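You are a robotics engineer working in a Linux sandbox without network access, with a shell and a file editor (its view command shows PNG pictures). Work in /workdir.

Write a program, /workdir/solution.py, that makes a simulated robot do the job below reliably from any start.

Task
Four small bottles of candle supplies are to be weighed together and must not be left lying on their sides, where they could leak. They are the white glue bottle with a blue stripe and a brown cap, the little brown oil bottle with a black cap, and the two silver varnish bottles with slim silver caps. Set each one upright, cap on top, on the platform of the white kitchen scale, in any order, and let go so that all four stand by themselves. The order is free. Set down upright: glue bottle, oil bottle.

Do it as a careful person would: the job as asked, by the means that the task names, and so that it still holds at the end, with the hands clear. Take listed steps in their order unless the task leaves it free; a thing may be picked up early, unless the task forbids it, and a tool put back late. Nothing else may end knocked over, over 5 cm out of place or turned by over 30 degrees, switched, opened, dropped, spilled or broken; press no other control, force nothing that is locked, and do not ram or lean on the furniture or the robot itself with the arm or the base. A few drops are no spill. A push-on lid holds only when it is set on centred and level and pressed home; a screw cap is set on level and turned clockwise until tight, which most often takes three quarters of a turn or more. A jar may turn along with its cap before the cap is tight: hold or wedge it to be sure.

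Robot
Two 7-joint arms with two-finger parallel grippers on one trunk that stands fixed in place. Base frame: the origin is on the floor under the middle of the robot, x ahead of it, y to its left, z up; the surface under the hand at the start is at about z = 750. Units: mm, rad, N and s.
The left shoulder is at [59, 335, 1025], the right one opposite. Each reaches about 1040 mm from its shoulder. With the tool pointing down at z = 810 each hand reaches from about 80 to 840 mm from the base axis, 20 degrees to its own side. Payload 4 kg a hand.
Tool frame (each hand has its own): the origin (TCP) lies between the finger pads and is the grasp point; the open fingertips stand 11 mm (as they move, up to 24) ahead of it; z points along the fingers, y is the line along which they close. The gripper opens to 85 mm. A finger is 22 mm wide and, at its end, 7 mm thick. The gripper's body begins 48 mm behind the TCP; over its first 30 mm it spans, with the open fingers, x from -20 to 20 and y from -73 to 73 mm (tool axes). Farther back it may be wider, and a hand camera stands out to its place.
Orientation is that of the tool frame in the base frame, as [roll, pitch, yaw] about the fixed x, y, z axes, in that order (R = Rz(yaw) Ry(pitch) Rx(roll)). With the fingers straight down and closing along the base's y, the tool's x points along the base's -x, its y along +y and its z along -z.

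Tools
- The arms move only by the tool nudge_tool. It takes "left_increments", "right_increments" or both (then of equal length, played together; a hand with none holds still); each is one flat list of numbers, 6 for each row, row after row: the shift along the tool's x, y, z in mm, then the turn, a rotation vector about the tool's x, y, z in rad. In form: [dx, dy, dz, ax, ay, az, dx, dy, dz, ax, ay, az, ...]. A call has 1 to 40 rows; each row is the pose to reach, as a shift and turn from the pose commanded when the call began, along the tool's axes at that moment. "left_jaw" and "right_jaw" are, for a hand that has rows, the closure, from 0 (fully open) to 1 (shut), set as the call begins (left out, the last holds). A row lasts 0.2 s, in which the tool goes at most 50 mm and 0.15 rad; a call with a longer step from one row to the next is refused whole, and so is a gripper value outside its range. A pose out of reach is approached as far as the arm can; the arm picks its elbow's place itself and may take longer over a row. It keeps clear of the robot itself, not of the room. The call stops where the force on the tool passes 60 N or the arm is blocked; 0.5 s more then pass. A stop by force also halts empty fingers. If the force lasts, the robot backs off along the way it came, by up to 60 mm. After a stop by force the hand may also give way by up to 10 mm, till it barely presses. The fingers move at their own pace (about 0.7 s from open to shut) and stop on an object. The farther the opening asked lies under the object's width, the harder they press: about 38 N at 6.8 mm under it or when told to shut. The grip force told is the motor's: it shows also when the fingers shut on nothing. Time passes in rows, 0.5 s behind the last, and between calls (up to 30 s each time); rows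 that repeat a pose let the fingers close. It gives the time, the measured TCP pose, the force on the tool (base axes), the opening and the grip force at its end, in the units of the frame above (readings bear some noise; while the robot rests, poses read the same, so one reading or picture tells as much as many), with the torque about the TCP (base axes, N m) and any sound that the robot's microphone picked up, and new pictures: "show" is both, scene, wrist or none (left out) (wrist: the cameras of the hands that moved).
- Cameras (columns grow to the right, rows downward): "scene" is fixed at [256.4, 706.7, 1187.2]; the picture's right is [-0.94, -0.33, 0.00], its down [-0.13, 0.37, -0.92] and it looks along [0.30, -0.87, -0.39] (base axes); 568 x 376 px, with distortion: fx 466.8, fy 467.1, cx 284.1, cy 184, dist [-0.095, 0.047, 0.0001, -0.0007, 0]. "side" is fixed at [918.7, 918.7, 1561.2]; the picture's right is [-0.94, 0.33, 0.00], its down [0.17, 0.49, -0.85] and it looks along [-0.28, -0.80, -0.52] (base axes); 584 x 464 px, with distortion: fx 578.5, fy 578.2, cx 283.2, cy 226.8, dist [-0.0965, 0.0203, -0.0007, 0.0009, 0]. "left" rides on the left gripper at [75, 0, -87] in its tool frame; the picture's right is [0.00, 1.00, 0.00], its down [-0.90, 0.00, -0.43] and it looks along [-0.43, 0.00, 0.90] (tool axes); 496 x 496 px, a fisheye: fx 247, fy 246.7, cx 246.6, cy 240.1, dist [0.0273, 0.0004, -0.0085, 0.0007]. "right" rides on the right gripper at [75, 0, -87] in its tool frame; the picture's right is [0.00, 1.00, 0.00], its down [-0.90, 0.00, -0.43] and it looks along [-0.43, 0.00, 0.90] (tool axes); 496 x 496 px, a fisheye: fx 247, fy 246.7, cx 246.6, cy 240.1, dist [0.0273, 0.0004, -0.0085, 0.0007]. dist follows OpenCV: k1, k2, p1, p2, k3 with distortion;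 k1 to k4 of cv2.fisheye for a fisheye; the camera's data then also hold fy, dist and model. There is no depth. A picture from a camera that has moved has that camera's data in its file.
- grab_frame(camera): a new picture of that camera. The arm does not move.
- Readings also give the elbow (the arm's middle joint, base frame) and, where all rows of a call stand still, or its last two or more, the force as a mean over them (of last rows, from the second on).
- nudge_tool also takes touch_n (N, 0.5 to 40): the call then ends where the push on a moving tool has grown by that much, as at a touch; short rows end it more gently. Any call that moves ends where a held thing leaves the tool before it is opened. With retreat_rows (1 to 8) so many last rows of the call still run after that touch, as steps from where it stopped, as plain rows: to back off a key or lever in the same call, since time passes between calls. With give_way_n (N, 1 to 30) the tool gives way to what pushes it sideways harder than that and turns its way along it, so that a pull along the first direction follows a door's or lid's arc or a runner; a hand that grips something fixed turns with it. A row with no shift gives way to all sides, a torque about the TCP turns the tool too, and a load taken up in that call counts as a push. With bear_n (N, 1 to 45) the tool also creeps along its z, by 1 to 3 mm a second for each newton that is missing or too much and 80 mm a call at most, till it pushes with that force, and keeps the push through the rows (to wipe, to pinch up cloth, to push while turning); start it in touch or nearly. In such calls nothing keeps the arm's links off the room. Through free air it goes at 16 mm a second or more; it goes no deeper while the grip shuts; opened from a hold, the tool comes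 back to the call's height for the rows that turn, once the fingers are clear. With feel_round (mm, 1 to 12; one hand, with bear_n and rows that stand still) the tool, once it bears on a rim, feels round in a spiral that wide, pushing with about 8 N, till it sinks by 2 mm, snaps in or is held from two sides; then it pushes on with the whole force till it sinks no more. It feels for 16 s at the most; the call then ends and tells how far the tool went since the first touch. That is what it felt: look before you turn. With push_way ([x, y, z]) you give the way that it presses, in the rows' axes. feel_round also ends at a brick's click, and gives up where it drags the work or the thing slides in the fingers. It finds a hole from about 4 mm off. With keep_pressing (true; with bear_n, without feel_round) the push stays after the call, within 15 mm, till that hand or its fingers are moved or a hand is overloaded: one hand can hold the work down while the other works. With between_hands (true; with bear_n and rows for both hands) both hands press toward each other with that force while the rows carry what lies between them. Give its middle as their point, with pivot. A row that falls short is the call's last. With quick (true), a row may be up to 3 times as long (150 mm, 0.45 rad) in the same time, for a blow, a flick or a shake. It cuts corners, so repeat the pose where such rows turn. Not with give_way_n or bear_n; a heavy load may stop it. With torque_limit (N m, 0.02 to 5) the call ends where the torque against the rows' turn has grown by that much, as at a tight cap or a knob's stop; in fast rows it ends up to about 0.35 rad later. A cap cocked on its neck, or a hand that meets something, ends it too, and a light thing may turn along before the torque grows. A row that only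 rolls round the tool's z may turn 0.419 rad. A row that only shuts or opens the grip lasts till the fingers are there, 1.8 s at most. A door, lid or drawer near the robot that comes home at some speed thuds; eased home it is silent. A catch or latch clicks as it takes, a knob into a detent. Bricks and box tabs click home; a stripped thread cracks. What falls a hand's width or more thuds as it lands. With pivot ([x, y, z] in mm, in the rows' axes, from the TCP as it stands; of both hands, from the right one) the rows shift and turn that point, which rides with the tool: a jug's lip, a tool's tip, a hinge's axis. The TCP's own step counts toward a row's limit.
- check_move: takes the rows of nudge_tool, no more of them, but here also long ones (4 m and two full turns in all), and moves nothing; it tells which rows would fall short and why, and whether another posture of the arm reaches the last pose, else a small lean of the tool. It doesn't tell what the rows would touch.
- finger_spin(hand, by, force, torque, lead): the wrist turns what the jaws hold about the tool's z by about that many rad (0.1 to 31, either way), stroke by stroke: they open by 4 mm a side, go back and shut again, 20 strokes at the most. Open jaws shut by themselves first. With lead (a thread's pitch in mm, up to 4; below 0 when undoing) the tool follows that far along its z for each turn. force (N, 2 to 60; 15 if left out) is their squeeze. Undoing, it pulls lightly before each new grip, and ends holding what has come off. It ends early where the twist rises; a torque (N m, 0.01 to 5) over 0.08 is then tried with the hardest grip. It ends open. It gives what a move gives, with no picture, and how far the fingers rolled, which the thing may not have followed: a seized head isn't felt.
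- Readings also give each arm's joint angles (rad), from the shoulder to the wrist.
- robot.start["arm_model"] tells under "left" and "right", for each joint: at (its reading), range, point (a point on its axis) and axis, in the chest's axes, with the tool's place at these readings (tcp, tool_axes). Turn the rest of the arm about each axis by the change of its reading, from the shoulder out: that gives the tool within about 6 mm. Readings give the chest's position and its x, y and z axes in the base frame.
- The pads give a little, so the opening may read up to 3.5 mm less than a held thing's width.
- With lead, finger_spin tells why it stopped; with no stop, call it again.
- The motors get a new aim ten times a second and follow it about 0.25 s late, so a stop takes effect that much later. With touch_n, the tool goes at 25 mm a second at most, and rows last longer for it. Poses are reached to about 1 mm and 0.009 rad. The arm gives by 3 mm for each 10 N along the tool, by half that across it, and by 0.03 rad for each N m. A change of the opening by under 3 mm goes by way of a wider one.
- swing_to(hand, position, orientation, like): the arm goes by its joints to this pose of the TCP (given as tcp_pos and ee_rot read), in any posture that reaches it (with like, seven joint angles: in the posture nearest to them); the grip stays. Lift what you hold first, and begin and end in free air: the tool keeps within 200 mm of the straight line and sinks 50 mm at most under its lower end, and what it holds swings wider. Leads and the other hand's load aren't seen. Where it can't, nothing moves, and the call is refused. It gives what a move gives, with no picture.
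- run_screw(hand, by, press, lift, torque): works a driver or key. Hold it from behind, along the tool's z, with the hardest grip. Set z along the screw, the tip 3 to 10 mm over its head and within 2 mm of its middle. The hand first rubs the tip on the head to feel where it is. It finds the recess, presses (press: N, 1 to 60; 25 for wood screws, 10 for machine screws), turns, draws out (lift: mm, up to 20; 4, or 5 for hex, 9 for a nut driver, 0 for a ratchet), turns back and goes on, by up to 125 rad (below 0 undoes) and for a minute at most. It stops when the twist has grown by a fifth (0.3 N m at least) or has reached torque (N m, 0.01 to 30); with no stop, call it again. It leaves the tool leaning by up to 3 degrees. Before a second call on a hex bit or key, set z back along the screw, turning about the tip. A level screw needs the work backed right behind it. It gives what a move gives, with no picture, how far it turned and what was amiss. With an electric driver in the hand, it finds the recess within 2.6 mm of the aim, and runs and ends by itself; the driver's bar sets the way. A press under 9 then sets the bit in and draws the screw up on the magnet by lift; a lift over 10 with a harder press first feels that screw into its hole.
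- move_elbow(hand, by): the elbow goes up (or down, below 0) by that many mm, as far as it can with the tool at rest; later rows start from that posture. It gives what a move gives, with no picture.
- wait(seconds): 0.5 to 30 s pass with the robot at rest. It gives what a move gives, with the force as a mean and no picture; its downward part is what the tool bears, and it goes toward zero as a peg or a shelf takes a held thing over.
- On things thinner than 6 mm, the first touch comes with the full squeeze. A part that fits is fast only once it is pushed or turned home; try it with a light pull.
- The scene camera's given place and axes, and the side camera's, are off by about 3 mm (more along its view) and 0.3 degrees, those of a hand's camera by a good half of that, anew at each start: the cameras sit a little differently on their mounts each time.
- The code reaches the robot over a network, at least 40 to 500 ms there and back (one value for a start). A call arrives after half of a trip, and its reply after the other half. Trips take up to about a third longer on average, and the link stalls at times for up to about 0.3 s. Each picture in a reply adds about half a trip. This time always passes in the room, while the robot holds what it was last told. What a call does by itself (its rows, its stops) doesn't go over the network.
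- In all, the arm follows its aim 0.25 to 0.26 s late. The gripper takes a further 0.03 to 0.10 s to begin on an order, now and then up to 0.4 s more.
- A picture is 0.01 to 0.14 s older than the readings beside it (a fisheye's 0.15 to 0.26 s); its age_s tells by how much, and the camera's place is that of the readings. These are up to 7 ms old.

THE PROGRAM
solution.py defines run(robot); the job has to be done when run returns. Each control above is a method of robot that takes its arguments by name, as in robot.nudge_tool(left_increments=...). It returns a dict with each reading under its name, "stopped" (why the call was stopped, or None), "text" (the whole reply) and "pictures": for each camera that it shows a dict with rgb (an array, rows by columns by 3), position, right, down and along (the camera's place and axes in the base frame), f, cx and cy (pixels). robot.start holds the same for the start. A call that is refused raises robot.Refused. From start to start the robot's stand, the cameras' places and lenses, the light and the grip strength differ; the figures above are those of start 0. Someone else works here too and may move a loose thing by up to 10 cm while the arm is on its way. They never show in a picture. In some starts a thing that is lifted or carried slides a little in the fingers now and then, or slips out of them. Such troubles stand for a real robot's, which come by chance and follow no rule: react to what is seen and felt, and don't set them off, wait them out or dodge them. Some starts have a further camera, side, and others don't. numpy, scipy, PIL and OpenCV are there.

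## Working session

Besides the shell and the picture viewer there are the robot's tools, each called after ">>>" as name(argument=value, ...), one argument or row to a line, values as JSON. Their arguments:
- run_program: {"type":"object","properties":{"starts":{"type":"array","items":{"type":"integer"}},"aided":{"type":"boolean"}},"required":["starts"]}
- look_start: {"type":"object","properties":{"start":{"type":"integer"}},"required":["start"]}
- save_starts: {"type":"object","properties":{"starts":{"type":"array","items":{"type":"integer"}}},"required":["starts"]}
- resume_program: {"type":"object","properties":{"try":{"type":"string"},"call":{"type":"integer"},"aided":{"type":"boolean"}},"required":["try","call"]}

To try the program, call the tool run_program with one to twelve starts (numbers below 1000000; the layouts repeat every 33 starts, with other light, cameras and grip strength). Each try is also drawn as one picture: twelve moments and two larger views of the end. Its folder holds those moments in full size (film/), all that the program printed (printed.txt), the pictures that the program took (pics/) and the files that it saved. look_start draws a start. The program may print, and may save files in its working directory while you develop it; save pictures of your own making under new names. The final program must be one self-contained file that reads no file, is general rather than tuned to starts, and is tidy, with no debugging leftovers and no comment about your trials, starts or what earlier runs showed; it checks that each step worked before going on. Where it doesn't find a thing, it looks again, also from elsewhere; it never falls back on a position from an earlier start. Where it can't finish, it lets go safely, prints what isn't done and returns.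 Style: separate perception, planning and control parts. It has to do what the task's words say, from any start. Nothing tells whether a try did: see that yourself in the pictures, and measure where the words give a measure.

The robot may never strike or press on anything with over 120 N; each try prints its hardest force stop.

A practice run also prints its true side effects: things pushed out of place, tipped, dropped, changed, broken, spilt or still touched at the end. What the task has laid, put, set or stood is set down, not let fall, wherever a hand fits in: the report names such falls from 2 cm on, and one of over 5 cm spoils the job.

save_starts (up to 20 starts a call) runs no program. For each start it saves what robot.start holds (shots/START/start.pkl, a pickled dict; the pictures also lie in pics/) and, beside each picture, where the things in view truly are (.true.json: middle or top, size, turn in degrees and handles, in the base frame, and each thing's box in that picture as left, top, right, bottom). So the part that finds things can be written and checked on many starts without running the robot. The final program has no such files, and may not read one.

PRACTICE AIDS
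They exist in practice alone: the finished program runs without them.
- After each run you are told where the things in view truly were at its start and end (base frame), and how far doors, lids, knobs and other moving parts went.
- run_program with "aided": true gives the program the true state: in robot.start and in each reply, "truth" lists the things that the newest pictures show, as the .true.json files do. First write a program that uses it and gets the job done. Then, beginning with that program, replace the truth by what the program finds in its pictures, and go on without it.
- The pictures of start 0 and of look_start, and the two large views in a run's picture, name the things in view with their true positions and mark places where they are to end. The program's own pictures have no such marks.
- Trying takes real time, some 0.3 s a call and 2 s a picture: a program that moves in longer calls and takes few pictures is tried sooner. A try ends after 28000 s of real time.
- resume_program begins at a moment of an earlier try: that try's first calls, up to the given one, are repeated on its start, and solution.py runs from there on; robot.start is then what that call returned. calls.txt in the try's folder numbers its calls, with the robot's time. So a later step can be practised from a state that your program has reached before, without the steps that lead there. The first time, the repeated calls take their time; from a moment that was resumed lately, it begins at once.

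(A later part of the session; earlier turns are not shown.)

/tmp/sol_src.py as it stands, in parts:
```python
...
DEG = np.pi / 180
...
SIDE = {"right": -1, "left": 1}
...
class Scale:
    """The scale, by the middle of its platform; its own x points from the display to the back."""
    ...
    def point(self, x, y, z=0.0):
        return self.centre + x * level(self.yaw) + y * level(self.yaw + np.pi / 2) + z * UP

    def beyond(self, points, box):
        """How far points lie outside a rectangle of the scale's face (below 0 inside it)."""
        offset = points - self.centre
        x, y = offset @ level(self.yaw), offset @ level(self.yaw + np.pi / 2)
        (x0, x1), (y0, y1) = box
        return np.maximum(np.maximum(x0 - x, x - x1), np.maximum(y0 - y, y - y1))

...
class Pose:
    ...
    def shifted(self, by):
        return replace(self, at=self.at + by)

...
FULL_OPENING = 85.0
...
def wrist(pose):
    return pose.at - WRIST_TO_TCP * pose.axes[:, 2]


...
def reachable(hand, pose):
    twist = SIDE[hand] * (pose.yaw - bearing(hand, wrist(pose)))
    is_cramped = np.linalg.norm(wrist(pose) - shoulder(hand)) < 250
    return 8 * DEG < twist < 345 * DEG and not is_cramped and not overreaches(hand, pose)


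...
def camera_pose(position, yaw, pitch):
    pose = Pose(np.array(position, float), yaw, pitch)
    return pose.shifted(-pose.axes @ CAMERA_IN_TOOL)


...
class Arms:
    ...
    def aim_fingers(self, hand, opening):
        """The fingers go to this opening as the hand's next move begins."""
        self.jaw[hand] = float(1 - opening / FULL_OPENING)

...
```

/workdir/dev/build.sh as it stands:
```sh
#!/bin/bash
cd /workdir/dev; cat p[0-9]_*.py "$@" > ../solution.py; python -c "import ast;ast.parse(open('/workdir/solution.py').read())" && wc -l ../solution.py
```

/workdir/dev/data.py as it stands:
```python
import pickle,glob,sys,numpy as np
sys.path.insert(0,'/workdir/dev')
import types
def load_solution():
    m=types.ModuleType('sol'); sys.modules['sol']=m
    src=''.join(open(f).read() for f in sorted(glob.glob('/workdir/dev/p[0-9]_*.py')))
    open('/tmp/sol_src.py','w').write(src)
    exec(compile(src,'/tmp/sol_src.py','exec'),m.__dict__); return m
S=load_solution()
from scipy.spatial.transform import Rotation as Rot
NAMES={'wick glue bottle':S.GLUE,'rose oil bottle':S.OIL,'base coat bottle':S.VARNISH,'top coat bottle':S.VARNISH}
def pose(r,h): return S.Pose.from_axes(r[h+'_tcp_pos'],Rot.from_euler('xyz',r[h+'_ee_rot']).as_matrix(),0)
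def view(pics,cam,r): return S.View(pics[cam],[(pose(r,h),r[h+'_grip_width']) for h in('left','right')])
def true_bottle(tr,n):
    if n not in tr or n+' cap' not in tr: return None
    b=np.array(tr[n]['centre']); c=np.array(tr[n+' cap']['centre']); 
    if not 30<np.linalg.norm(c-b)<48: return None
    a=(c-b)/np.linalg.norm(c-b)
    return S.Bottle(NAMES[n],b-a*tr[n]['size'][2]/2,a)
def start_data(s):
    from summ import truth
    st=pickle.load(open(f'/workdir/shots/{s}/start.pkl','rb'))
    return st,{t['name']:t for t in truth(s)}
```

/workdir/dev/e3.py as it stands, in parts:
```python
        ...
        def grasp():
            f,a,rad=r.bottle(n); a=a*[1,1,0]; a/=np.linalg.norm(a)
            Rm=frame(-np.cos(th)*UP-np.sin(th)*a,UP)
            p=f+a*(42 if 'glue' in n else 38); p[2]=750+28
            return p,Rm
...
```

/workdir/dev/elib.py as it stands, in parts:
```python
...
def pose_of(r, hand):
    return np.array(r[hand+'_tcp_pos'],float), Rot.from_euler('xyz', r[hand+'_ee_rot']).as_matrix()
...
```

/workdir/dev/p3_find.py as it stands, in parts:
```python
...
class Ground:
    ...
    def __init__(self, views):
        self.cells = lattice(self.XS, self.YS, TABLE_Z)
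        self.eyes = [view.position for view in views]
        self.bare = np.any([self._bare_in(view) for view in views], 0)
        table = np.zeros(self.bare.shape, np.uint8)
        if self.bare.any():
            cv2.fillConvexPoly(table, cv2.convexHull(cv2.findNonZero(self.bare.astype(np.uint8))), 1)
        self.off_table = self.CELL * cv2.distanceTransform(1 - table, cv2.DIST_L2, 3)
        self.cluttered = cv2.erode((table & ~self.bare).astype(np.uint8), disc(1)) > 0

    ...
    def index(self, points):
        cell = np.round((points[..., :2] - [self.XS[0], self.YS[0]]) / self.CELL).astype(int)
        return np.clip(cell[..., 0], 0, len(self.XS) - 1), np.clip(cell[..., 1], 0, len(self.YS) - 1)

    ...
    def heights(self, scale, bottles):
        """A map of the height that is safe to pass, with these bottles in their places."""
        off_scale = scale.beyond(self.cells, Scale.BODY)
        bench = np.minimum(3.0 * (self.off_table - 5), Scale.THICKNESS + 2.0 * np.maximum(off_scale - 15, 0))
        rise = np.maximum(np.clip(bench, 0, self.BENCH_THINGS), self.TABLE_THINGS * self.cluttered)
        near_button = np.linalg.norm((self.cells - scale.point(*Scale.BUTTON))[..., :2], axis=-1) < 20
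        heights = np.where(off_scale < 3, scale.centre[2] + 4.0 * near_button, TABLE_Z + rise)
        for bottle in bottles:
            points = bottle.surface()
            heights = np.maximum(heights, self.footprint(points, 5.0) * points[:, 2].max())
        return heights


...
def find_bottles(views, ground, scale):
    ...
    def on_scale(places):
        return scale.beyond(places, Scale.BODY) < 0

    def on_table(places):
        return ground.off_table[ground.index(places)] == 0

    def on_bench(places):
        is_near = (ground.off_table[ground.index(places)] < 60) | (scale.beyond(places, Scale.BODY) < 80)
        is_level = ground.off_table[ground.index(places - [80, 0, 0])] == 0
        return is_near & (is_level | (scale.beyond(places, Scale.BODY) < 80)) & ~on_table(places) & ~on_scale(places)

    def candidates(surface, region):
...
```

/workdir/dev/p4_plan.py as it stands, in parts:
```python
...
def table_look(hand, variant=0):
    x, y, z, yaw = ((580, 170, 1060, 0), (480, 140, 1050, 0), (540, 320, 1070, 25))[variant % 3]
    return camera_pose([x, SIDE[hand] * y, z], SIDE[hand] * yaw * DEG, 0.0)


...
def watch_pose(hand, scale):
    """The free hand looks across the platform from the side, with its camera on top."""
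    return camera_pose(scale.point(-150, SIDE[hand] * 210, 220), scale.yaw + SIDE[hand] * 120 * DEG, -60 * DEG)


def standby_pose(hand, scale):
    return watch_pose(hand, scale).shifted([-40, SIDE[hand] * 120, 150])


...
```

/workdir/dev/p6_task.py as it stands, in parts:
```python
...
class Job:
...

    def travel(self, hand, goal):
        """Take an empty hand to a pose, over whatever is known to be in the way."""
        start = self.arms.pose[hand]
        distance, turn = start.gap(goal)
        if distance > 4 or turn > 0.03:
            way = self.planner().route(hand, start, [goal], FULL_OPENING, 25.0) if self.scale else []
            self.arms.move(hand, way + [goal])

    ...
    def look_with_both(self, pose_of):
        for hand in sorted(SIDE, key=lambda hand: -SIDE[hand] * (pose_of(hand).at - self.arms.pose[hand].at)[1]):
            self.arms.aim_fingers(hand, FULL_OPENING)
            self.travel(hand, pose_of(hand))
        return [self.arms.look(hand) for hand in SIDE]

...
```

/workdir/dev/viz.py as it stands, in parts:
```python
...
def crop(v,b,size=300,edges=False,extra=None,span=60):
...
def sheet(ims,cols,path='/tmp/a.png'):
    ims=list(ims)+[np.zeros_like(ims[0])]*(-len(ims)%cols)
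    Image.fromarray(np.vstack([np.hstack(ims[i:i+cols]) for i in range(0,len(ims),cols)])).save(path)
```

View /tmp/a.png

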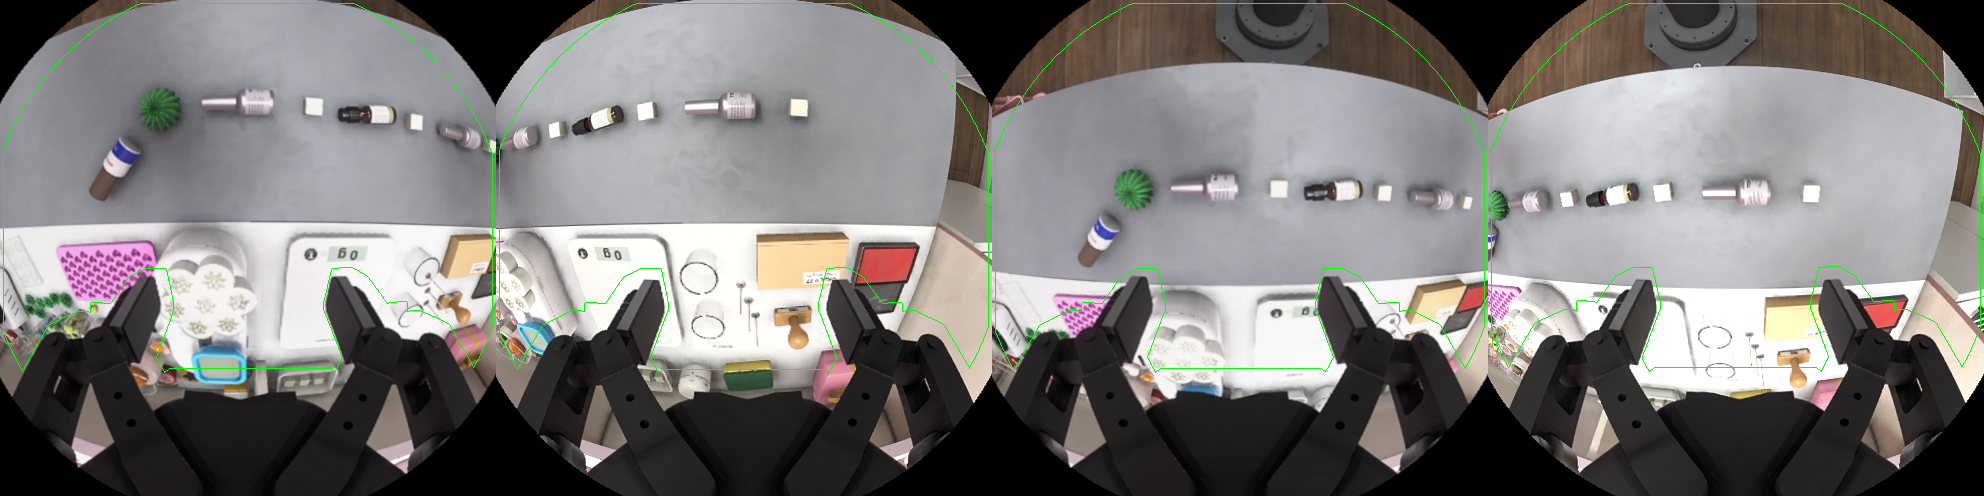

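```bash
cd /workdir/dev; python - <<'E'
s=open('p4_plan.py').read()
s=s.replace('((580, 170, 1060, 0), (480, 140, 1050, 0), (540, 320, 1070, 25))','((560, 170, 1050, 0), (460, 320, 1050, 25), (630, 130, 1050, 0))')
open('p4_plan.py','w').write(s)
s=open('p3_find.py').read()
s=s.replace('''        self.cluttered = cv2.erode(''','''        self.bench = self.off_table * (self.XS[:, None] > np.average(self.XS, weights=table.sum(1) + 1e-9))
        self.cluttered = cv2.erode(''')
s=s.replace('3.0 * (self.off_table - 5)','3.0 * (self.bench - 5)')
s=s.replace('''        is_near = (ground.off_table[ground.index(places)] < 60) | (scale.beyond(places, Scale.BODY) < 80)
        is_level = ground.off_table[ground.index(places - [80, 0, 0])] == 0
        return is_near & (is_level | (scale.beyond(places, Scale.BODY) < 80)) & ~on_table(places) & ~on_scale(places)
''','''        is_near = on_table(places - [60, 0, 0]) | (scale.beyond(places, Scale.BODY) < 80)
        return is_near & ~on_table(places) & ~on_scale(places)
''')
open('p3_find.py','w').write(s)
s=open('p6_task.py').read()
s=s.replace('''    def travel(self, hand, goal):
        """Take an empty hand to a pose, over whatever is known to be in the way."""
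        start = self.arms.pose[hand]
''','''    def travel(self, hand, goal, opening=4.0):
        """Take an empty hand to a pose, over whatever is known to be in the way."""
        self.arms.aim_fingers(hand, opening)
        start = self.arms.pose[hand]
''').replace('''            self.arms.aim_fingers(hand, FULL_OPENING)
            self.travel(hand, pose_of(hand))''','''            self.travel(hand, pose_of(hand))''').replace('''        arms.aim_fingers(hand, FULL_OPENING)
        self.travel(hand, grasp.look)''','''        self.travel(hand, grasp.look, FULL_OPENING)''')
s=s.replace('[goal], FULL_OPENING, 25.0)','[goal], max(opening, self.arms.opening[hand]), 25.0)')
open('p6_task.py','w').write(s)
E
./build.sh tail.py; cat > ../pr.sh <<'E'
#!/bin/bash
for d in /workdir/runs/$1*; do echo "== $(basename $d)"; sed 's/ *$//' $d/printed.txt | grep -v '^END' | cut -c1-${2:-200}; done
E
chmod +x ../pr.sh
```

```text
1268 ../solution.py
```

>>> run_program(
  starts=[16],
  aided=true,
)

```text
start 16: the program ran to its end; ended at 204 s after 94 calls; force stops 0; side effects: none; picture: runs/010_start16/film.png
truly, at the start (base frame, mm): wick glue bottle middle [604.0, -323.0, 766.0], turned -135.0 degrees; kitchen scale pan top [843.0, -25.0, 768.0], turned -90.0 degrees; rose oil bottle middle [550.0, -9.0, 762.0], turned 11.0 degrees; top coat bottle middle [550.0, 161.0, 765.0], turned -90.0 degrees; base coat bottle middle [548.0, -158.0, 765.0], turned -14.0 degrees; green wax cactus middle [550.0, -270.0, 764.0], turned -90.0 degrees; base coat bottle cap middle [548.0, -198.0, 766.0], turned -14.0 degrees; top coat bottle cap middle [550.0, 121.0, 766.0], turned -90.0 degrees; soy wax cube middle [550.0, 232.0, 759.0], turned -90.0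 degrees; wick glue bottle cap middle [634.0, -353.0, 766.0], turned -135.0 degrees; soy wax cube middle [549.0, 53.0, 759.0], turned -86.0 degrees; soy wax cube middle [550.0, -90.0, 759.0], turned -90.0 degrees; seven-cup succulent mould middle [761.0, -213.0, 836.0], turned -80.0 degrees; rose oil bottle cap middle [555.0, -45.0, 761.0], turned 11.0 degrees; tool case lid middle [823.0, -225.0, 815.0], turned to -0.0 degrees (shut 0.0, open 100.0); kitchen scale tare button middle [739.0, -80.0, 769.0], slid to -0.0 (shut 0.0, open 2.0)
truly, at the end (base frame, mm): wick glue bottle middle [870.0, -66.0, 789.0], turned -36.0 degrees; kitchen scale pan top [843.0, -25.0, 768.0], turned -90.0 degrees; rose oil bottle middle [813.0, -65.0, 793.0], turned 32.0 degrees; top coat bottle middle [811.0, 21.0, 788.0], turned 18.0 degrees; base coat bottle middle [868.0, 19.0, 788.0], turned 25.0 degrees; seven-cup succulent mould middle [761.0, -213.0, 836.0], turned -80.0 degrees; soy wax cube middle [550.0, 232.0, 759.0], turned -90.0 degrees; soy wax cube middle [550.0, -90.0, 759.0], turned -90.0 degrees; kitchen scale tare button middle [739.0, -80.0, 769.0], slid to -0.0 (shut 0.0, open 2.0); round candle glass middle [760.0, 110.0, 773.0], turned -90.0 degrees; green wax cactus middle [550.0, -270.0, 764.0], turned -90.0 degrees; tool case lid middle [823.0, -225.0, 815.0], turned to -0.0 degrees (shut 0.0, open 100.0); tabbed wick middle [800.0, 165.0, 785.0], turned -90.0 degrees; brown mailer box middle [752.0, 250.0, 763.0], turned -88.0 degrees; rose oil bottle cap middle [813.0, -65.0, 830.0], turned 32.0 degrees; soy wax cube middle [549.0, 53.0, 759.0], turned -86.0 degrees
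truly, parts that move: tool case lid turns from 0 (shut) to 100 (open) degrees: -0 at the start, -0 to -0 on the way, -0 at the end; kitchen scale tare button slides from 0 (shut) to 2 (open) mm: -0 at the start, -0 to -0 on the way, -0 at the end
```

```bash
cd /workdir; ./pr.sh 010
```

```text
== 010_start16
  8 survey t=13 scale [843. -26. 768.] 0.0 [('o', 0.87, 'L', 551, -21), ('g', 0.84, 'L', 617, -342), ('v', 0.62, 'L', 551, 142), ('v', 0.48, 'L', 546, -179)]
  9 grasp glue right lean 40 yaw -45 open 59 put yaw 8 True
  12 close glue 0.97 [ 587 -310  766] tilt 90 err [-2 -2  0] 0.2 true tilt 90
  19 held w32.2 glue 0.76 [636 -29 789] tilt 2 err [-1 -3  2] 1.9 true tilt 1
  23 held w32.2 glue 0.92 [867 -69 770] tilt 3 err [-3 -2  1] 1.6 true tilt 2
  26 stood glue 0.90 [868 -67 768] tilt 0 err [-2 -1  0] 0.0 true tilt 0
  27 grasp varn right lean 45 yaw -90 open 57 put yaw -2 True
  30 close varn 0.54 [ 546 -138  765] tilt 90 err [-2  0  1] 1.5 true tilt 88
  37 held w30.6 varn 0.56 [639 -30 790] tilt 4 err [-1 -4  1] 2.7 true tilt 2
  41 held w30.6 varn 0.73 [868  16 769] tilt 3 err [-1 -3  0] 1.5 true tilt 2
  44 stood varn 0.79 [867  19 768] tilt 0 err [-1  0  0] 0.0 true tilt 0
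  45 grasp oil  right lean 45 yaw -82 open 49 put yaw 10 True
  48 close oil  0.95 [543  15 762] tilt 90 err [-3 -1 -1] 1.6 true tilt 92
  55 held w22.5 oil  0.61 [634 -31 785] tilt 1 err [-1 -4 -3] 2.0 true tilt 2
  59 held w22.5 oil  0.77 [806 -68 770] tilt 4 err [-5 -4  2] 4.2 true tilt 1
  63 held w22.5 oil  0.81 [809 -69 770] tilt 0 err [-4 -4  1] 3.2 true tilt 4
  66 stood oil  0.98 [811 -65 768] tilt 0 err [-2  0  0] 0.0 true tilt 0
  67 grasp varn right lean 45 yaw -90 open 57 put yaw 15 True
  70 close varn 0.55 [548 182 765] tilt 90 err [-2  0  1] 1.4 true tilt 88
  77 held w30.5 varn 0.52 [636 -29 786] tilt 2 err [-3 -4 -2] 1.3 true tilt 2
  81 held w30.5 varn 0.72 [811  17 769] tilt 0 err [ 0 -3  0] 1.8 true tilt 1
  84 stood varn 0.73 [810  20 768] tilt 0 err [-1 -1  0] 0.0 true tilt 0
  92 survey t=190 scale [843. -28. 768.] -0.3 [('o', 0.92, 'S', 813, -66), ('g', 0.87, 'S', 871, -67), ('v', 0.78, 'S', 812, 19), ('v', 0.73, 'S', 870, 18)]
All four bottles stand on the scale.
time 204.2 calls 94 pics 34
```

View /workdir/runs/010_start16/film.png

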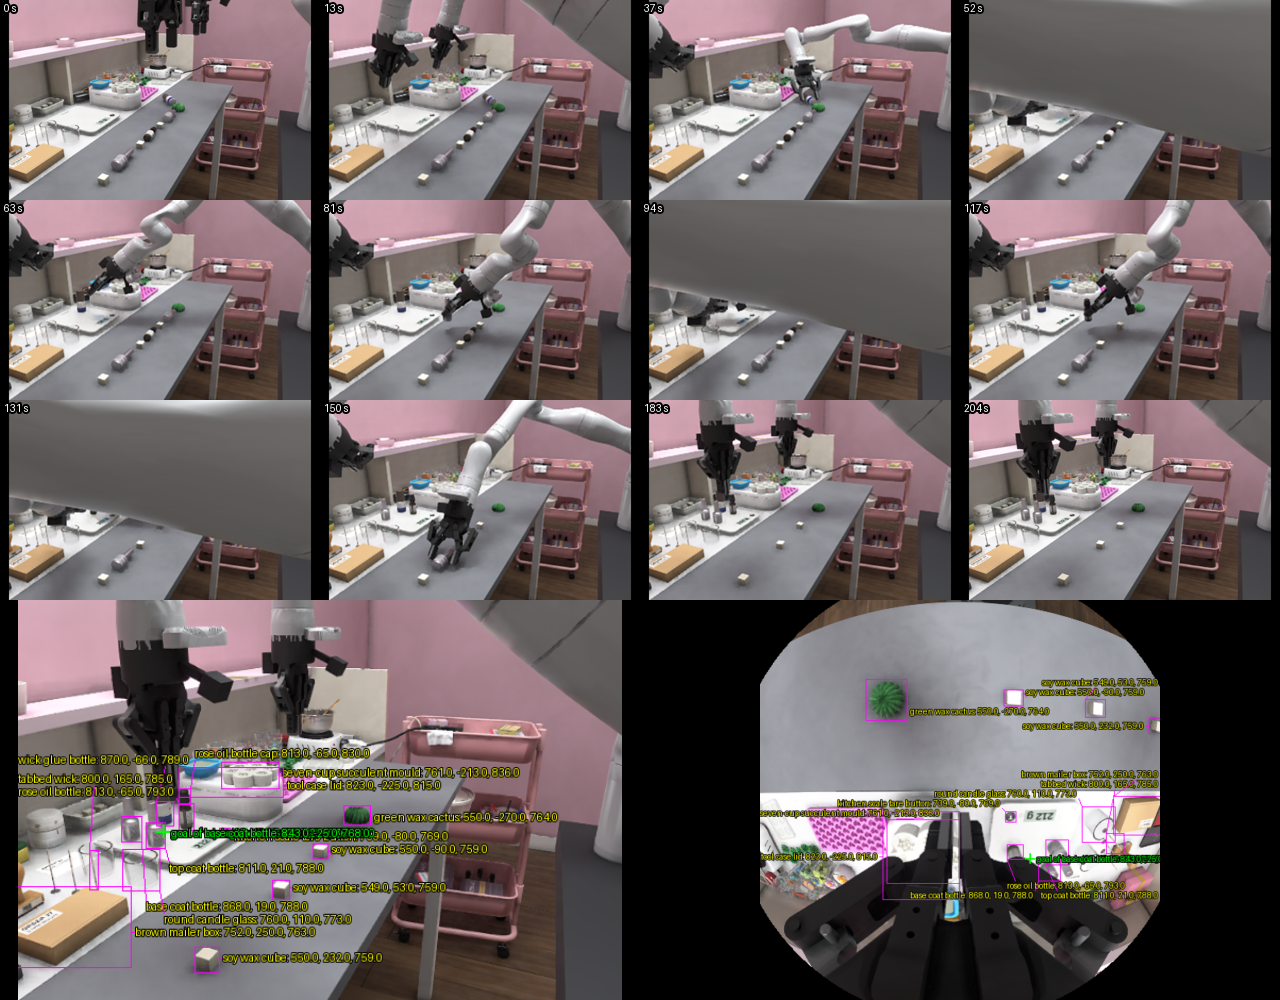

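```bash
cd /workdir/dev; cat > t11.py <<'E'
from viz import *
import sys
L=pickle.load(open(glob.glob(f'/workdir/runs/{sys.argv[1]}*/log.pkl')[0],'rb'))
ims=[]
for n,tag,pics,r,fresh,tr,held in L:
    if tag!='look_at_held': continue
    c=list(pics)[0]; v=view(pics,c,r)
    hand=[h for h in S.SIDE if r[h+'_grip_width']>8][0]
    ts=[true_bottle(tr,m) for m in NAMES if NAMES[m].name==held[0]]; ts=[t for t in ts if t]
    t=min(ts,key=lambda t:np.linalg.norm(t.middle-pose(r,hand).at))
    ims.append(crop(v,t,span=70))
sheet(ims[:18],6)
E
python t11.py 010
```

```text
(no output)
```

View /tmp/a.png

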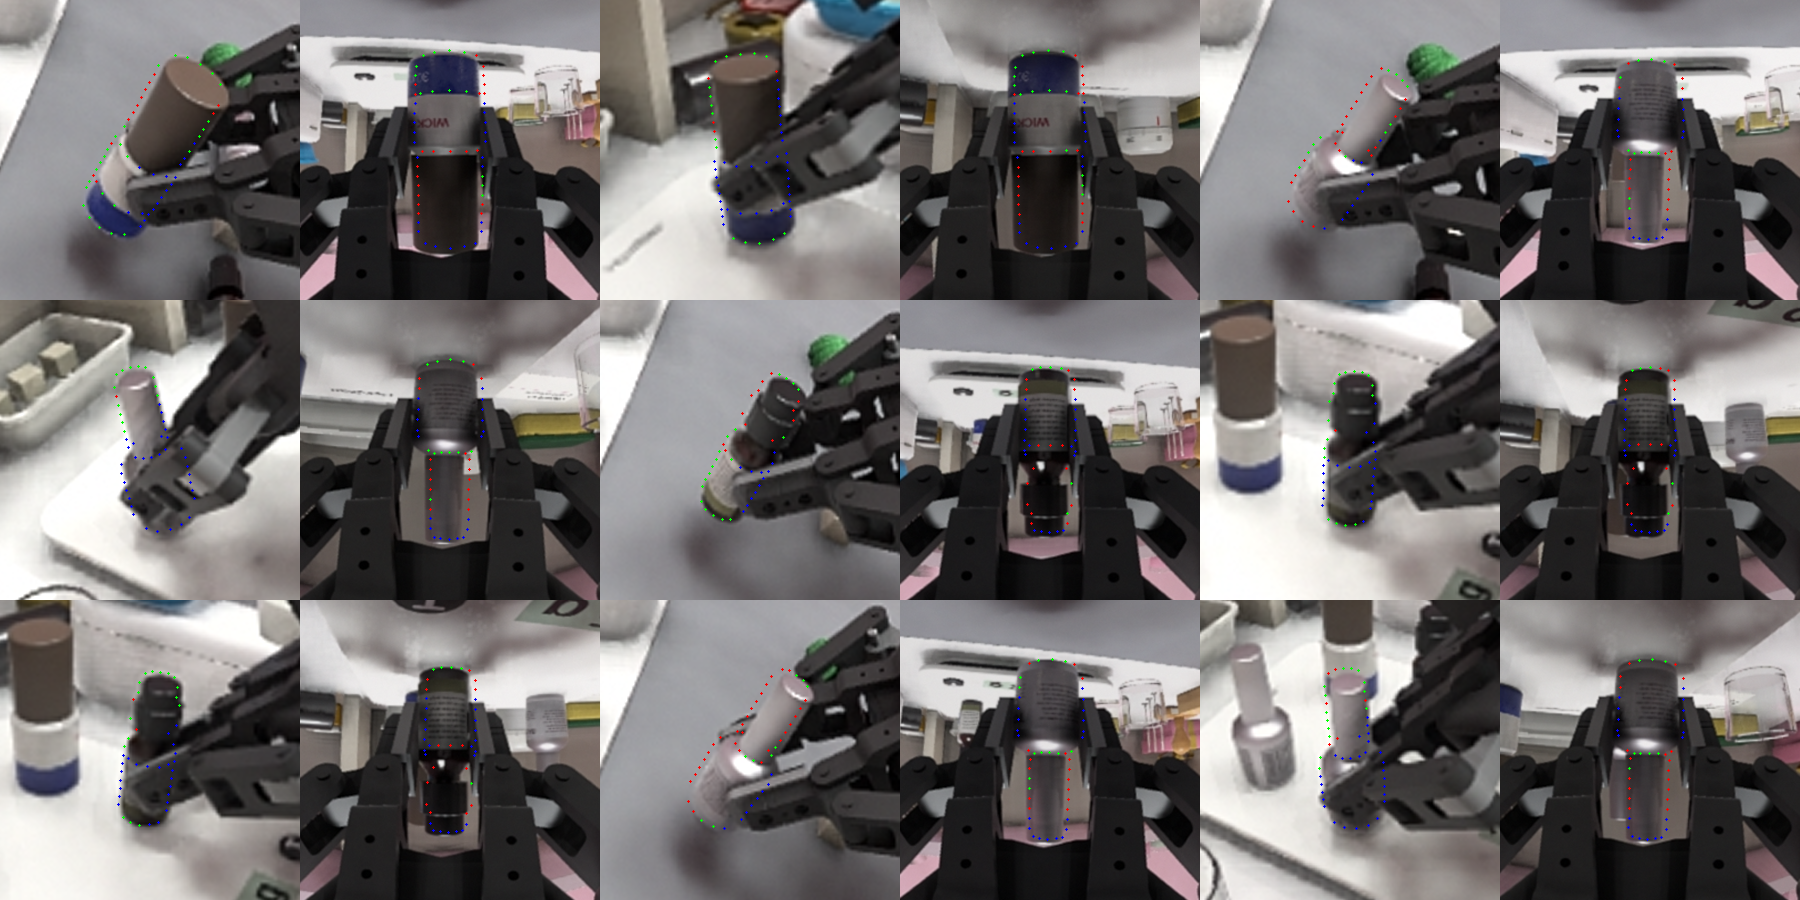

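```bash
cd /workdir/dev; python - <<'E'
from data import *
L=pickle.load(open('/workdir/runs/010_start16/log.pkl','rb'))
for n,tag,pics,r,fresh,tr,held in L[::3]:
    print(n,tag,r['left_elbow'],np.round(r['left_joint angles'],1),r['right_elbow'],np.round(r['right_joint angles'],1))
for s in range(12):
    st=pickle.load(open(f'/workdir/shots/{s}/start.pkl','rb')); print({c:np.round(p['position']).tolist() for c,p in st['pictures'].items() if c in('scene','side')})
for pan in ([793,25,768],[843,25,768],[843,-25,768]):
    sc=S.Scale(np.array(pan,float),0)
    for h in S.SIDE:
        p=S.camera_pose(sc.point(-75,S.SIDE[h]*215,225),S.SIDE[h]*108*S.DEG,-40*S.DEG); q=p.shifted([-90,S.SIDE[h]*100,120])
        print(h,S.reachable(h,p),S.reachable(h,q),np.round(p.at),np.round(S.wrist(p)),np.round(S.wrist(q)))
E
```

```text
3 look_with_both [380.1, 355.0, 1290.5] [-0.1  0.9 -0.9  1.   0.6  1.5  2.5] [399.2, -377.4, 1270.7] [-0.1  1.  -1.1  1.   0.8  1.6  2.4]
8 look_with_both [406.8, 305.9, 1260.4] [ 0.1  1.  -0.8  0.8  0.8  1.2  2.5] [411.6, -366.6, 1252.9] [-0.1  1.  -1.   0.9  1.   1.2  2.4]
19 look_at_held [366.1, 577.8, 1169.7] [-0.7  1.2 -1.1  1.6 -0.1  0.3  1.4] [376.7, -241.2, 1287.0] [ 0.3  0.9 -0.6  1.9  2.2  0.9  0.8]
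26 stand_on_scale [366.1, 577.8, 1169.7] [-0.7  1.2 -1.1  1.6 -0.1  0.3  1.4] [393.3, -272.9, 1274.4] [ 0.2  0.9 -0.4  1.4  1.8  0.4  1.4]
37 look_at_held [367.7, 573.6, 1167.3] [-0.6  1.2 -1.1  1.6 -0.1  0.3  1.4] [328.5, -168.6, 1312.6] [ 0.6  0.8 -0.3  1.8  1.8  0.7  0.8]
44 stand_on_scale [367.7, 575.8, 1167.7] [-0.6  1.2 -1.1  1.6 -0.1  0.3  1.4] [406.8, -242.0, 1242.2] [ 0.3  1.  -0.5  1.1  1.2  0.6  2.1]
55 look_at_held [368.3, 580.0, 1165.0] [-0.7  1.2 -1.1  1.6 -0.   0.3  1.4] [338.2, -206.6, 1319.3] [ 0.4  0.8 -0.3  1.9  2.1  0.6  0.8]
62 look_at_held [368.3, 580.0, 1165.0] [-0.7  1.2 -1.1  1.6 -0.   0.3  1.4] [405.9, -240.9, 1242.8] [ 0.3  1.  -0.3  1.5  2.2  0.4  0.9]
70 look_closely [254.2, 620.3, 1259.4] [-0.9  1.  -1.2  1.5 -0.1  0.7  1.3] [393.8, -253.1, 1272.5] [ 0.2  1.  -0.7  1.3  0.2  0.8  0.8]
80 look_at_held [367.7, 578.4, 1164.2] [-0.7  1.2 -1.1  1.6 -0.   0.3  1.4] [410.1, -203.3, 1222.8] [ 0.4  1.1 -0.3  1.2  1.3  0.3  1.9]
87 look_with_both [389.3, 363.8, 1285.2] [-0.1  0.9 -0.9  1.   0.7  1.5  2.5] [377.0, -348.6, 1296.6] [-0.   0.9 -0.8  1.   0.6  1.5  2.6]
92 look_with_both [410.4, 310.8, 1256.0] [ 0.1  1.  -0.8  0.9  0.9  1.2  2.5] [394.0, -338.2, 1281.7] [-0.   0.9 -0.7  1.   0.7  1.1  2.5]
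{'scene': [256.0, 707.0, 1187.0], 'side': [919.0, 919.0, 1561.0]}
{'scene': [801.0, 652.0, 1247.0], 'side': [735.0, -540.0, 1595.0]}
{'scene': [940.0, 652.0, 1266.0], 'side': [958.0, -365.0, 1601.0]}
{'scene': [615.0, 770.0, 1135.0], 'side': [893.0, 311.0, 1604.0]}
{'scene': [908.0, -772.0, 1277.0], 'side': [1020.0, -1150.0, 2031.0]}
{'scene': [711.0, 736.0, 1236.0], 'side': [714.0, -583.0, 1540.0]}
{'scene': [658.0, -812.0, 1156.0], 'side': [936.0, 479.0, 1485.0]}
{'scene': [562.0, 724.0, 1063.0], 'side': [965.0, 301.0, 1558.0]}
{'scene': [194.0, 671.0, 1113.0], 'side': [970.0, 556.0, 1394.0]}
{'scene': [191.0, 694.0, 1080.0], 'side': [964.0, 360.0, 1550.0]}
{'scene': [795.0, 675.0, 1187.0], 'side': [898.0, -658.0, 1423.0]}
{'scene': [80.0, -570.0, 1255.0], 'side': [620.0, -592.0, 1546.0]}
right True True [ 718. -191.  878.] [ 656. -381. 1115.] [ 566. -481. 1235.]
left True True [718. 241. 878.] [ 656.  431. 1115.] [ 566.  531. 1235.]
right True True [ 768. -191.  878.] [ 706. -381. 1115.] [ 616. -481. 1235.]
left True True [768. 241. 878.] [ 706.  431. 1115.] [ 616.  531. 1235.]
right True True [ 768. -241.  878.] [ 706. -431. 1115.] [ 616. -531. 1235.]
left True True [768. 191. 878.] [ 706.  381. 1115.] [ 616.  481. 1235.]
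```

View /workdir/start0/pics/000_side.png

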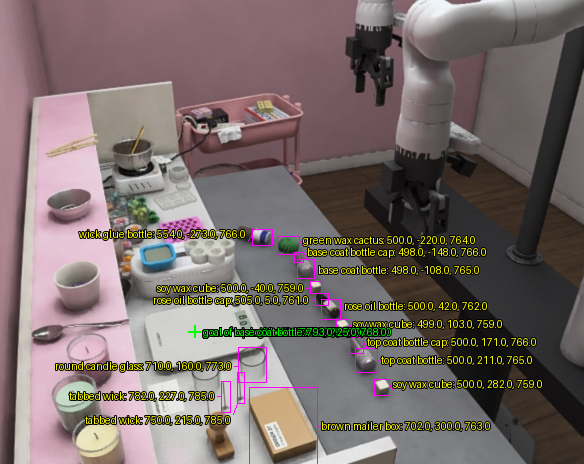

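```bash
cd /workdir/dev; python - <<'E'
s=open('p4_plan.py').read()
s=s.replace('camera_pose(scale.point(-150, SIDE[hand] * 210, 220), scale.yaw + SIDE[hand] * 120 * DEG, -60 * DEG)','camera_pose(scale.point(-75, SIDE[hand] * 225, 250), SIDE[hand] * 108 * DEG, -45 * DEG)')
s=s.replace('shifted([-40, SIDE[hand] * 120, 150])','shifted([-70, SIDE[hand] * 80, 140])')
open('p4_plan.py','w').write(s)
E
./build.sh tail.py
```

```text
1268 ../solution.py
```

>>> run_program(
  starts=[9,18,19,20,21,22],
  aided=true,
)

```text
start 9: the program ran to its end; ended at 193 s after 90 calls; force stops 0; side effects: none; picture: runs/011_start9/film.png
truly, at the start (base frame, mm): wick glue bottle middle [554.0, -273.0, 766.0], turned -135.0 degrees; kitchen scale pan top [793.0, 25.0, 768.0], turned -90.0 degrees; rose oil bottle middle [500.0, 42.0, 762.0], turned 11.0 degrees; top coat bottle middle [500.0, 211.0, 765.0], turned -90.0 degrees; base coat bottle middle [498.0, -108.0, 765.0], turned -14.0 degrees; soy wax cube middle [500.0, 282.0, 759.0], turned -90.0 degrees; top coat bottle cap middle [500.0, 171.0, 766.0], turned -90.0 degrees; soy wax cube middle [499.0, 103.0, 759.0], turned -86.0 degrees; brown mailer box middle [702.0, 300.0, 763.0], turned -88.0 degrees; base coat bottle cap middle [498.0, -148.0, 766.0], turned -14.0 degrees; round candle glass middle [710.0, 160.0, 773.0], turned -90.0 degrees; rose oil bottle cap middle [505.0, 5.0, 761.0], turned 11.0 degrees; tabbed wick middle [750.0, 215.0, 785.0], turned -90.0 degrees; green wax cactus middle [500.0, -220.0, 764.0], turned -90.0 degrees; soy wax cube middle [500.0, -40.0, 759.0], turned -90.0 degrees; tabbed wick middle [782.0, 227.0, 785.0], turned -90.0 degrees
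truly, at the end (base frame, mm): wick glue bottle middle [817.0, -22.0, 789.0], turned -33.0 degrees; kitchen scale pan top [793.0, 25.0, 768.0], turned -90.0 degrees; rose oil bottle middle [761.0, -17.0, 793.0], turned 37.0 degrees; top coat bottle middle [760.0, 61.0, 788.0], turned 21.0 degrees; base coat bottle middle [820.0, 61.0, 788.0], turned 26.0 degrees; seven-cup succulent mould middle [711.0, -163.0, 836.0], turned -80.0 degrees; tool case lid middle [773.0, -175.0, 815.0], turned to -0.0 degrees (shut 0.0, open 100.0); round candle glass middle [710.0, 160.0, 773.0], turned -90.0 degrees; top coat bottle cap middle [760.0, 61.0, 828.0], turned 21.0 degrees; tabbed wick middle [750.0, 215.0, 785.0], turned -90.0 degrees; grey-green wax slab middle [828.0, -155.0, 837.0], turned -90.0 degrees; blue silicone tub middle [828.0, -155.0, 838.0], turned -90.0 degrees; white tool case middle [773.0, -175.0, 778.0], turned -90.0 degrees; rose oil bottle cap middle [761.0, -17.0, 830.0], turned 37.0 degrees; tabbed wick middle [782.0, 227.0, 785.0], turned -90.0 degrees; kitchen scale tare button middle [689.0, -30.0, 769.0], slid to -0.0 (shut 0.0, open 2.0)
truly, parts that move: tool case lid turns from 0 (shut) to 100 (open) degrees: -0 at the start, -0 to -0 on the way, -0 at the end; kitchen scale tare button slides from 0 (shut) to 2 (open) mm: -0 at the start, -0 to -0 on the way, -0 at the end

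start 18: the program ran to its end; ended at 203 s after 90 calls; force stops 0; side effects: none; picture: runs/011_start18/film.png
truly, at the start (base frame, mm): wick glue bottle middle [604.0, -323.0, 766.0], turned -135.0 degrees; kitchen scale pan top [843.0, -25.0, 768.0], turned -90.0 degrees; rose oil bottle middle [550.0, -9.0, 762.0], turned 11.0 degrees; top coat bottle middle [550.0, 161.0, 765.0], turned -90.0 degrees; base coat bottle middle [548.0, -158.0, 765.0], turned -14.0 degrees; base coat bottle cap middle [548.0, -198.0, 766.0], turned -14.0 degrees; green wax cactus middle [550.0, -270.0, 764.0], turned -90.0 degrees; soy wax cube middle [550.0, -90.0, 759.0], turned -90.0 degrees; rose oil bottle cap middle [555.0, -45.0, 761.0], turned 11.0 degrees; top coat bottle cap middle [550.0, 121.0, 766.0], turned -90.0 degrees; soy wax cube middle [549.0, 53.0, 759.0], turned -86.0 degrees; wick glue bottle cap middle [634.0, -353.0, 766.0], turned -135.0 degrees
truly, at the end (base frame, mm): wick glue bottle middle [865.0, -72.0, 789.0], turned -37.0 degrees; kitchen scale pan top [843.0, -25.0, 768.0], turned -90.0 degrees; rose oil bottle middle [807.0, -70.0, 793.0], turned 32.0 degrees; top coat bottle middle [807.0, 16.0, 788.0], turned 16.0 degrees; base coat bottle middle [867.0, 14.0, 788.0], turned 23.0 degrees; seven-cup succulent mould middle [761.0, -213.0, 836.0], turned -80.0 degrees; soy wax cube middle [550.0, 232.0, 759.0], turned -90.0 degrees; soy wax cube middle [550.0, -90.0, 759.0], turned -90.0 degrees; kitchen scale tare button middle [739.0, -80.0, 769.0], slid to -0.0 (shut 0.0, open 2.0); rose oil bottle cap middle [807.0, -70.0, 830.0], turned 32.0 degrees; round candle glass middle [760.0, 110.0, 773.0],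 turned -90.0 degrees; green wax cactus middle [550.0, -270.0, 764.0], turned -90.0 degrees; tabbed wick middle [800.0, 165.0, 785.0], turned -90.0 degrees; brown mailer box middle [752.0, 250.0, 763.0], turned -88.0 degrees; tool case lid middle [823.0, -225.0, 815.0], turned to -0.0 degrees (shut 0.0, open 100.0); soy wax cube middle [549.0, 53.0, 759.0], turned -86.0 degrees
truly, parts that move: kitchen scale tare button slides from 0 (shut) to 2 (open) mm: -0 at the start, -0 to -0 on the way, -0 at the end; tool case lid turns from 0 (shut) to 100 (open) degrees: -0 at the start, -0 to -0 on the way, -0 at the end

start 19: the program ran to its end; ended at 186 s after 90 calls; force stops 0; side effects: none; picture: runs/011_start19/film.png
truly, at the start (base frame, mm): wick glue bottle middle [604.0, -273.0, 766.0], turned -135.0 degrees; kitchen scale pan top [843.0, 25.0, 768.0], turned -90.0 degrees; rose oil bottle middle [550.0, 42.0, 762.0], turned 11.0 degrees; top coat bottle middle [550.0, 211.0, 765.0], turned -90.0 degrees; base coat bottle middle [548.0, -108.0, 765.0], turned -14.0 degrees; top coat bottle cap middle [550.0, 171.0, 766.0], turned -90.0 degrees; soy wax cube middle [549.0, 103.0, 759.0], turned -86.0 degrees; soy wax cube middle [550.0, 282.0, 759.0], turned -90.0 degrees; rose oil bottle cap middle [555.0, 5.0, 761.0], turned 11.0 degrees; soy wax cube middle [550.0, -40.0, 759.0], turned -90.0 degrees; base coat bottle cap middle [548.0, -148.0, 766.0], turned -14.0 degrees; green wax cactus middle [550.0, -220.0, 764.0], turned -90.0 degrees; wick glue bottle cap middle [634.0, -303.0, 766.0], turned -135.0 degrees; round candle glass middle [760.0, 160.0, 773.0], turned -90.0 degrees
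truly, at the end (base frame, mm): wick glue bottle middle [867.0, -19.0, 789.0], turned -34.0 degrees; kitchen scale pan top [843.0, 25.0, 768.0], turned -90.0 degrees; rose oil bottle middle [807.0, -17.0, 793.0], turned 35.0 degrees; top coat bottle middle [807.0, 66.0, 788.0], turned 19.0 degrees; base coat bottle middle [870.0, 66.0, 788.0], turned 23.0 degrees; seven-cup succulent mould middle [761.0, -163.0, 836.0], turned -80.0 degrees; green wax cactus middle [550.0, -220.0, 764.0], turned -90.0 degrees; soy wax cube middle [549.0, 103.0, 759.0], turned -86.0 degrees; round candle glass middle [760.0, 160.0, 773.0], turned -90.0 degrees; tool case lid middle [823.0, -175.0, 815.0], turned to -0.0 degrees (shut 0.0, open 100.0); top coat bottle cap middle [807.0, 66.0, 828.0], turned 19.0 degrees; soy wax cube middle [550.0, 282.0, 759.0], turned -90.0 degrees; tabbed wick middle [800.0, 215.0, 785.0], turned -90.0 degrees; soy wax cube middle [550.0, -40.0, 759.0], turned -90.0 degrees; kitchen scale tare button middle [739.0, -30.0, 769.0], slid to -0.0 (shut 0.0, open 2.0); brown mailer box middle [752.0, 300.0, 763.0], turned -88.0 degrees
truly, parts that move: kitchen scale tare button slides from 0 (shut) to 2 (open) mm: -0 at the start, -0 to -0 on the way, -0 at the end; tool case lid turns from 0 (shut) to 100 (open) degrees: -0 at the start, -0 to -0 on the way, -0 at the end

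start 20: the program ran to its end; ended at 184 s after 90 calls; force stops 0; side effects: none; picture: runs/011_start20/film.png
truly, at the start (base frame, mm): wick glue bottle middle [604.0, -273.0, 766.0], turned -135.0 degrees; kitchen scale pan top [843.0, 25.0, 768.0], turned -90.0 degrees; rose oil bottle middle [550.0, 42.0, 762.0], turned 11.0 degrees; top coat bottle middle [550.0, 211.0, 765.0], turned -90.0 degrees; base coat bottle middle [548.0, -108.0, 765.0], turned -14.0 degrees; base coat bottle cap middle [548.0, -148.0, 766.0], turned -14.0 degrees; green wax cactus middle [550.0, -220.0, 764.0], turned -90.0 degrees; soy wax cube middle [550.0, -40.0, 759.0], turned -90.0 degrees; top coat bottle cap middle [550.0, 171.0, 766.0], turned -90.0 degrees; soy wax cube middle [550.0, 282.0, 759.0], turned -90.0 degrees; rose oil bottle cap middle [555.0, 5.0, 761.0], turned 11.0 degrees; soy wax cube middle [549.0, 103.0, 759.0], turned -86.0 degrees; wick glue bottle cap middle [634.0, -303.0, 766.0], turned -135.0 degrees; seven-cup succulent mould middle [761.0, -163.0, 836.0], turned -80.0 degrees
truly, at the end (base frame, mm): wick glue bottle middle [867.0, -17.0, 789.0], turned -63.0 degrees; kitchen scale pan top [843.0, 25.0, 768.0], turned -90.0 degrees; rose oil bottle middle [810.0, -19.0, 793.0], turned 36.0 degrees; top coat bottle middle [807.0, 65.0, 788.0], turned 23.0 degrees; base coat bottle middle [869.0, 68.0, 788.0], turned 10.0 degrees; seven-cup succulent mould middle [761.0, -163.0, 836.0], turned -80.0 degrees; green wax cactus middle [550.0, -220.0, 764.0], turned -90.0 degrees; round candle glass middle [760.0, 160.0, 773.0], turned -90.0 degrees; soy wax cube middle [549.0, 103.0, 759.0], turned -86.0 degrees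; tool case lid middle [823.0, -175.0, 815.0], turned to -0.0 degrees (shut 0.0, open 100.0); top coat bottle cap middle [807.0, 65.0, 828.0], turned 23.0 degrees; soy wax cube middle [550.0, 282.0, 759.0], turned -90.0 degrees; tabbed wick middle [800.0, 215.0, 785.0], turned -90.0 degrees; soy wax cube middle [550.0, -40.0, 759.0], turned -90.0 degrees; kitchen scale tare button middle [739.0, -30.0, 769.0], slid to -0.0 (shut 0.0, open 2.0); brown mailer box middle [752.0, 300.0, 763.0], turned -88.0 degrees
truly, parts that move: tool case lid turns from 0 (shut) to 100 (open) degrees: -0 at the start, -0 to -0 on the way, -0 at the end; kitchen scale tare button slides from 0 (shut) to 2 (open) mm: -0 at the start, -0 to -0 on the way, -0 at the end

start 21: the program ran to its end; ended at 188 s after 90 calls; force stops 0; side effects: none; picture: runs/011_start21/film.png
truly, at the start (base frame, mm): wick glue bottle middle [604.0, -273.0, 766.0], turned -135.0 degrees; kitchen scale pan top [843.0, 25.0, 768.0], turned -90.0 degrees; rose oil bottle middle [550.0, 41.0, 762.0], turned 11.0 degrees; top coat bottle middle [550.0, 211.0, 765.0], turned -90.0 degrees; base coat bottle middle [548.0, -108.0, 765.0], turned -14.0 degrees; soy wax cube middle [550.0, 282.0, 759.0], turned -90.0 degrees; top coat bottle cap middle [550.0, 171.0, 766.0], turned -90.0 degrees; base coat bottle cap middle [548.0, -148.0, 766.0], turned -14.0 degrees; green wax cactus middle [550.0, -220.0, 764.0], turned -90.0 degrees; soy wax cube middle [549.0, 103.0, 759.0], turned -86.0 degrees; soy wax cube middle [550.0, -40.0, 759.0], turned -90.0 degrees; rose oil bottle cap middle [555.0, 5.0, 761.0], turned 11.0 degrees; wick glue bottle cap middle [634.0,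 -303.0, 766.0], turned -135.0 degrees; seven-cup succulent mould middle [761.0, -163.0, 836.0], turned -80.0 degrees; brown mailer box middle [752.0, 300.0, 763.0], turned -88.0 degrees; round candle glass middle [760.0, 160.0, 773.0], turned -90.0 degrees
truly, at the end (base frame, mm): wick glue bottle middle [868.0, -20.0, 789.0], turned -34.0 degrees; kitchen scale pan top [843.0, 25.0, 768.0], turned -90.0 degrees; rose oil bottle middle [810.0, -18.0, 793.0], turned 36.0 degrees; top coat bottle middle [810.0, 64.0, 788.0], turned 17.0 degrees; base coat bottle middle [872.0, 66.0, 788.0], turned 8.0 degrees; seven-cup succulent mould middle [761.0, -163.0, 836.0], turned -80.0 degrees; green wax cactus middle [550.0, -220.0, 764.0], turned -90.0 degrees; soy wax cube middle [549.0, 103.0, 759.0], turned -86.0 degrees; round candle glass middle [760.0, 160.0, 773.0], turned -90.0 degrees; tool case lid middle [823.0, -175.0, 815.0], turned to -0.0 degrees (shut 0.0, open 100.0); top coat bottle cap middle [810.0, 64.0, 828.0], turned 17.0 degrees; soy wax cube middle [550.0, 282.0, 759.0], turned -90.0 degrees; tabbed wick middle [800.0, 215.0, 785.0], turned -90.0 degrees; soy wax cube middle [550.0, -40.0, 759.0], turned -90.0 degrees; kitchen scale tare button middle [739.0, -30.0, 769.0], slid to -0.0 (shut 0.0, open 2.0); brown mailer box middle [752.0, 300.0, 763.0], turned -88.0 degrees
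truly, parts that move: tool case lid turns from 0 (shut) to 100 (open) degrees: -0 at the start, -0 to -0 on the way, -0 at the end; kitchen scale tare button slides from 0 (shut) to 2 (open) mm: -0 at the start, -0 to -0 on the way, -0 at the end

start 22: the program ran to its end; ended at 282 s after 133 calls; force stops 0; side effects: none; picture: runs/011_start22/film.png
truly, at the start (base frame, mm): wick glue bottle middle [604.0, -273.0, 766.0], turned -135.0 degrees; kitchen scale pan top [843.0, 25.0, 768.0], turned -90.0 degrees; rose oil bottle middle [550.0, 41.0, 762.0], turned 11.0 degrees; top coat bottle middle [550.0, 211.0, 765.0], turned -90.0 degrees; base coat bottle middle [548.0, -108.0, 765.0], turned -14.0 degrees; base coat bottle cap middle [548.0, -148.0, 766.0], turned -14.0 degrees; green wax cactus middle [550.0, -220.0, 764.0], turned -90.0 degrees; soy wax cube middle [550.0, -40.0, 759.0], turned -90.0 degrees; rose oil bottle cap middle [555.0, 5.0, 761.0], turned 11.0 degrees; top coat bottle cap middle [550.0, 171.0, 766.0], turned -90.0 degrees; wick glue bottle cap middle [634.0, -303.0, 766.0], turned -135.0 degrees; seven-cup succulent mould middle [761.0, -163.0, 836.0], turned -80.0 degrees; soy wax cube middle [549.0, 103.0, 759.0], turned -86.0 degrees; soy wax cube middle [550.0, 282.0, 759.0], turned -90.0 degrees
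truly, at the end (base frame, mm): wick glue bottle middle [865.0, -22.0, 789.0], turned -34.0 degrees; kitchen scale pan top [843.0, 25.0, 768.0], turned -90.0 degrees; rose oil bottle middle [806.0, -19.0, 793.0], turned 35.0 degrees; top coat bottle middle [805.0, 62.0, 788.0], turned 9.0 degrees; base coat bottle middle [867.0, 63.0, 788.0], turned 25.0 degrees; seven-cup succulent mould middle [761.0, -163.0, 836.0], turned -80.0 degrees; green wax cactus middle [550.0, -220.0, 764.0], turned -90.0 degrees; round candle glass middle [760.0, 160.0, 773.0], turned -90.0 degrees; soy wax cube middle [549.0, 103.0, 759.0], turned -86.0 degrees; tool case lid middle [823.0, -175.0, 815.0], turned to -0.0 degrees (shut 0.0, open 100.0); top coat bottle cap middle [805.0, 62.0, 828.0], turned 9.0 degrees; soy wax cube middle [550.0, 282.0, 759.0], turned -90.0 degrees; tabbed wick middle [800.0, 215.0, 785.0], turned -90.0 degrees; soy wax cube middle [550.0, -40.0, 759.0], turned -90.0 degrees; kitchen scale tare button middle [739.0, -30.0, 769.0], slid to -0.0 (shut 0.0, open 2.0); rose oil bottle cap middle [806.0, -19.0, 830.0], turned 35.0 degrees
truly, parts that move: tool case lid turns from 0 (shut) to 100 (open) degrees: -0 at the start, -0 to -0 on the way, -0 at the end; kitchen scale tare button slides from 0 (shut) to 2 (open) mm: -0 at the start, -0 to -0 on the way, -0 at the end
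```

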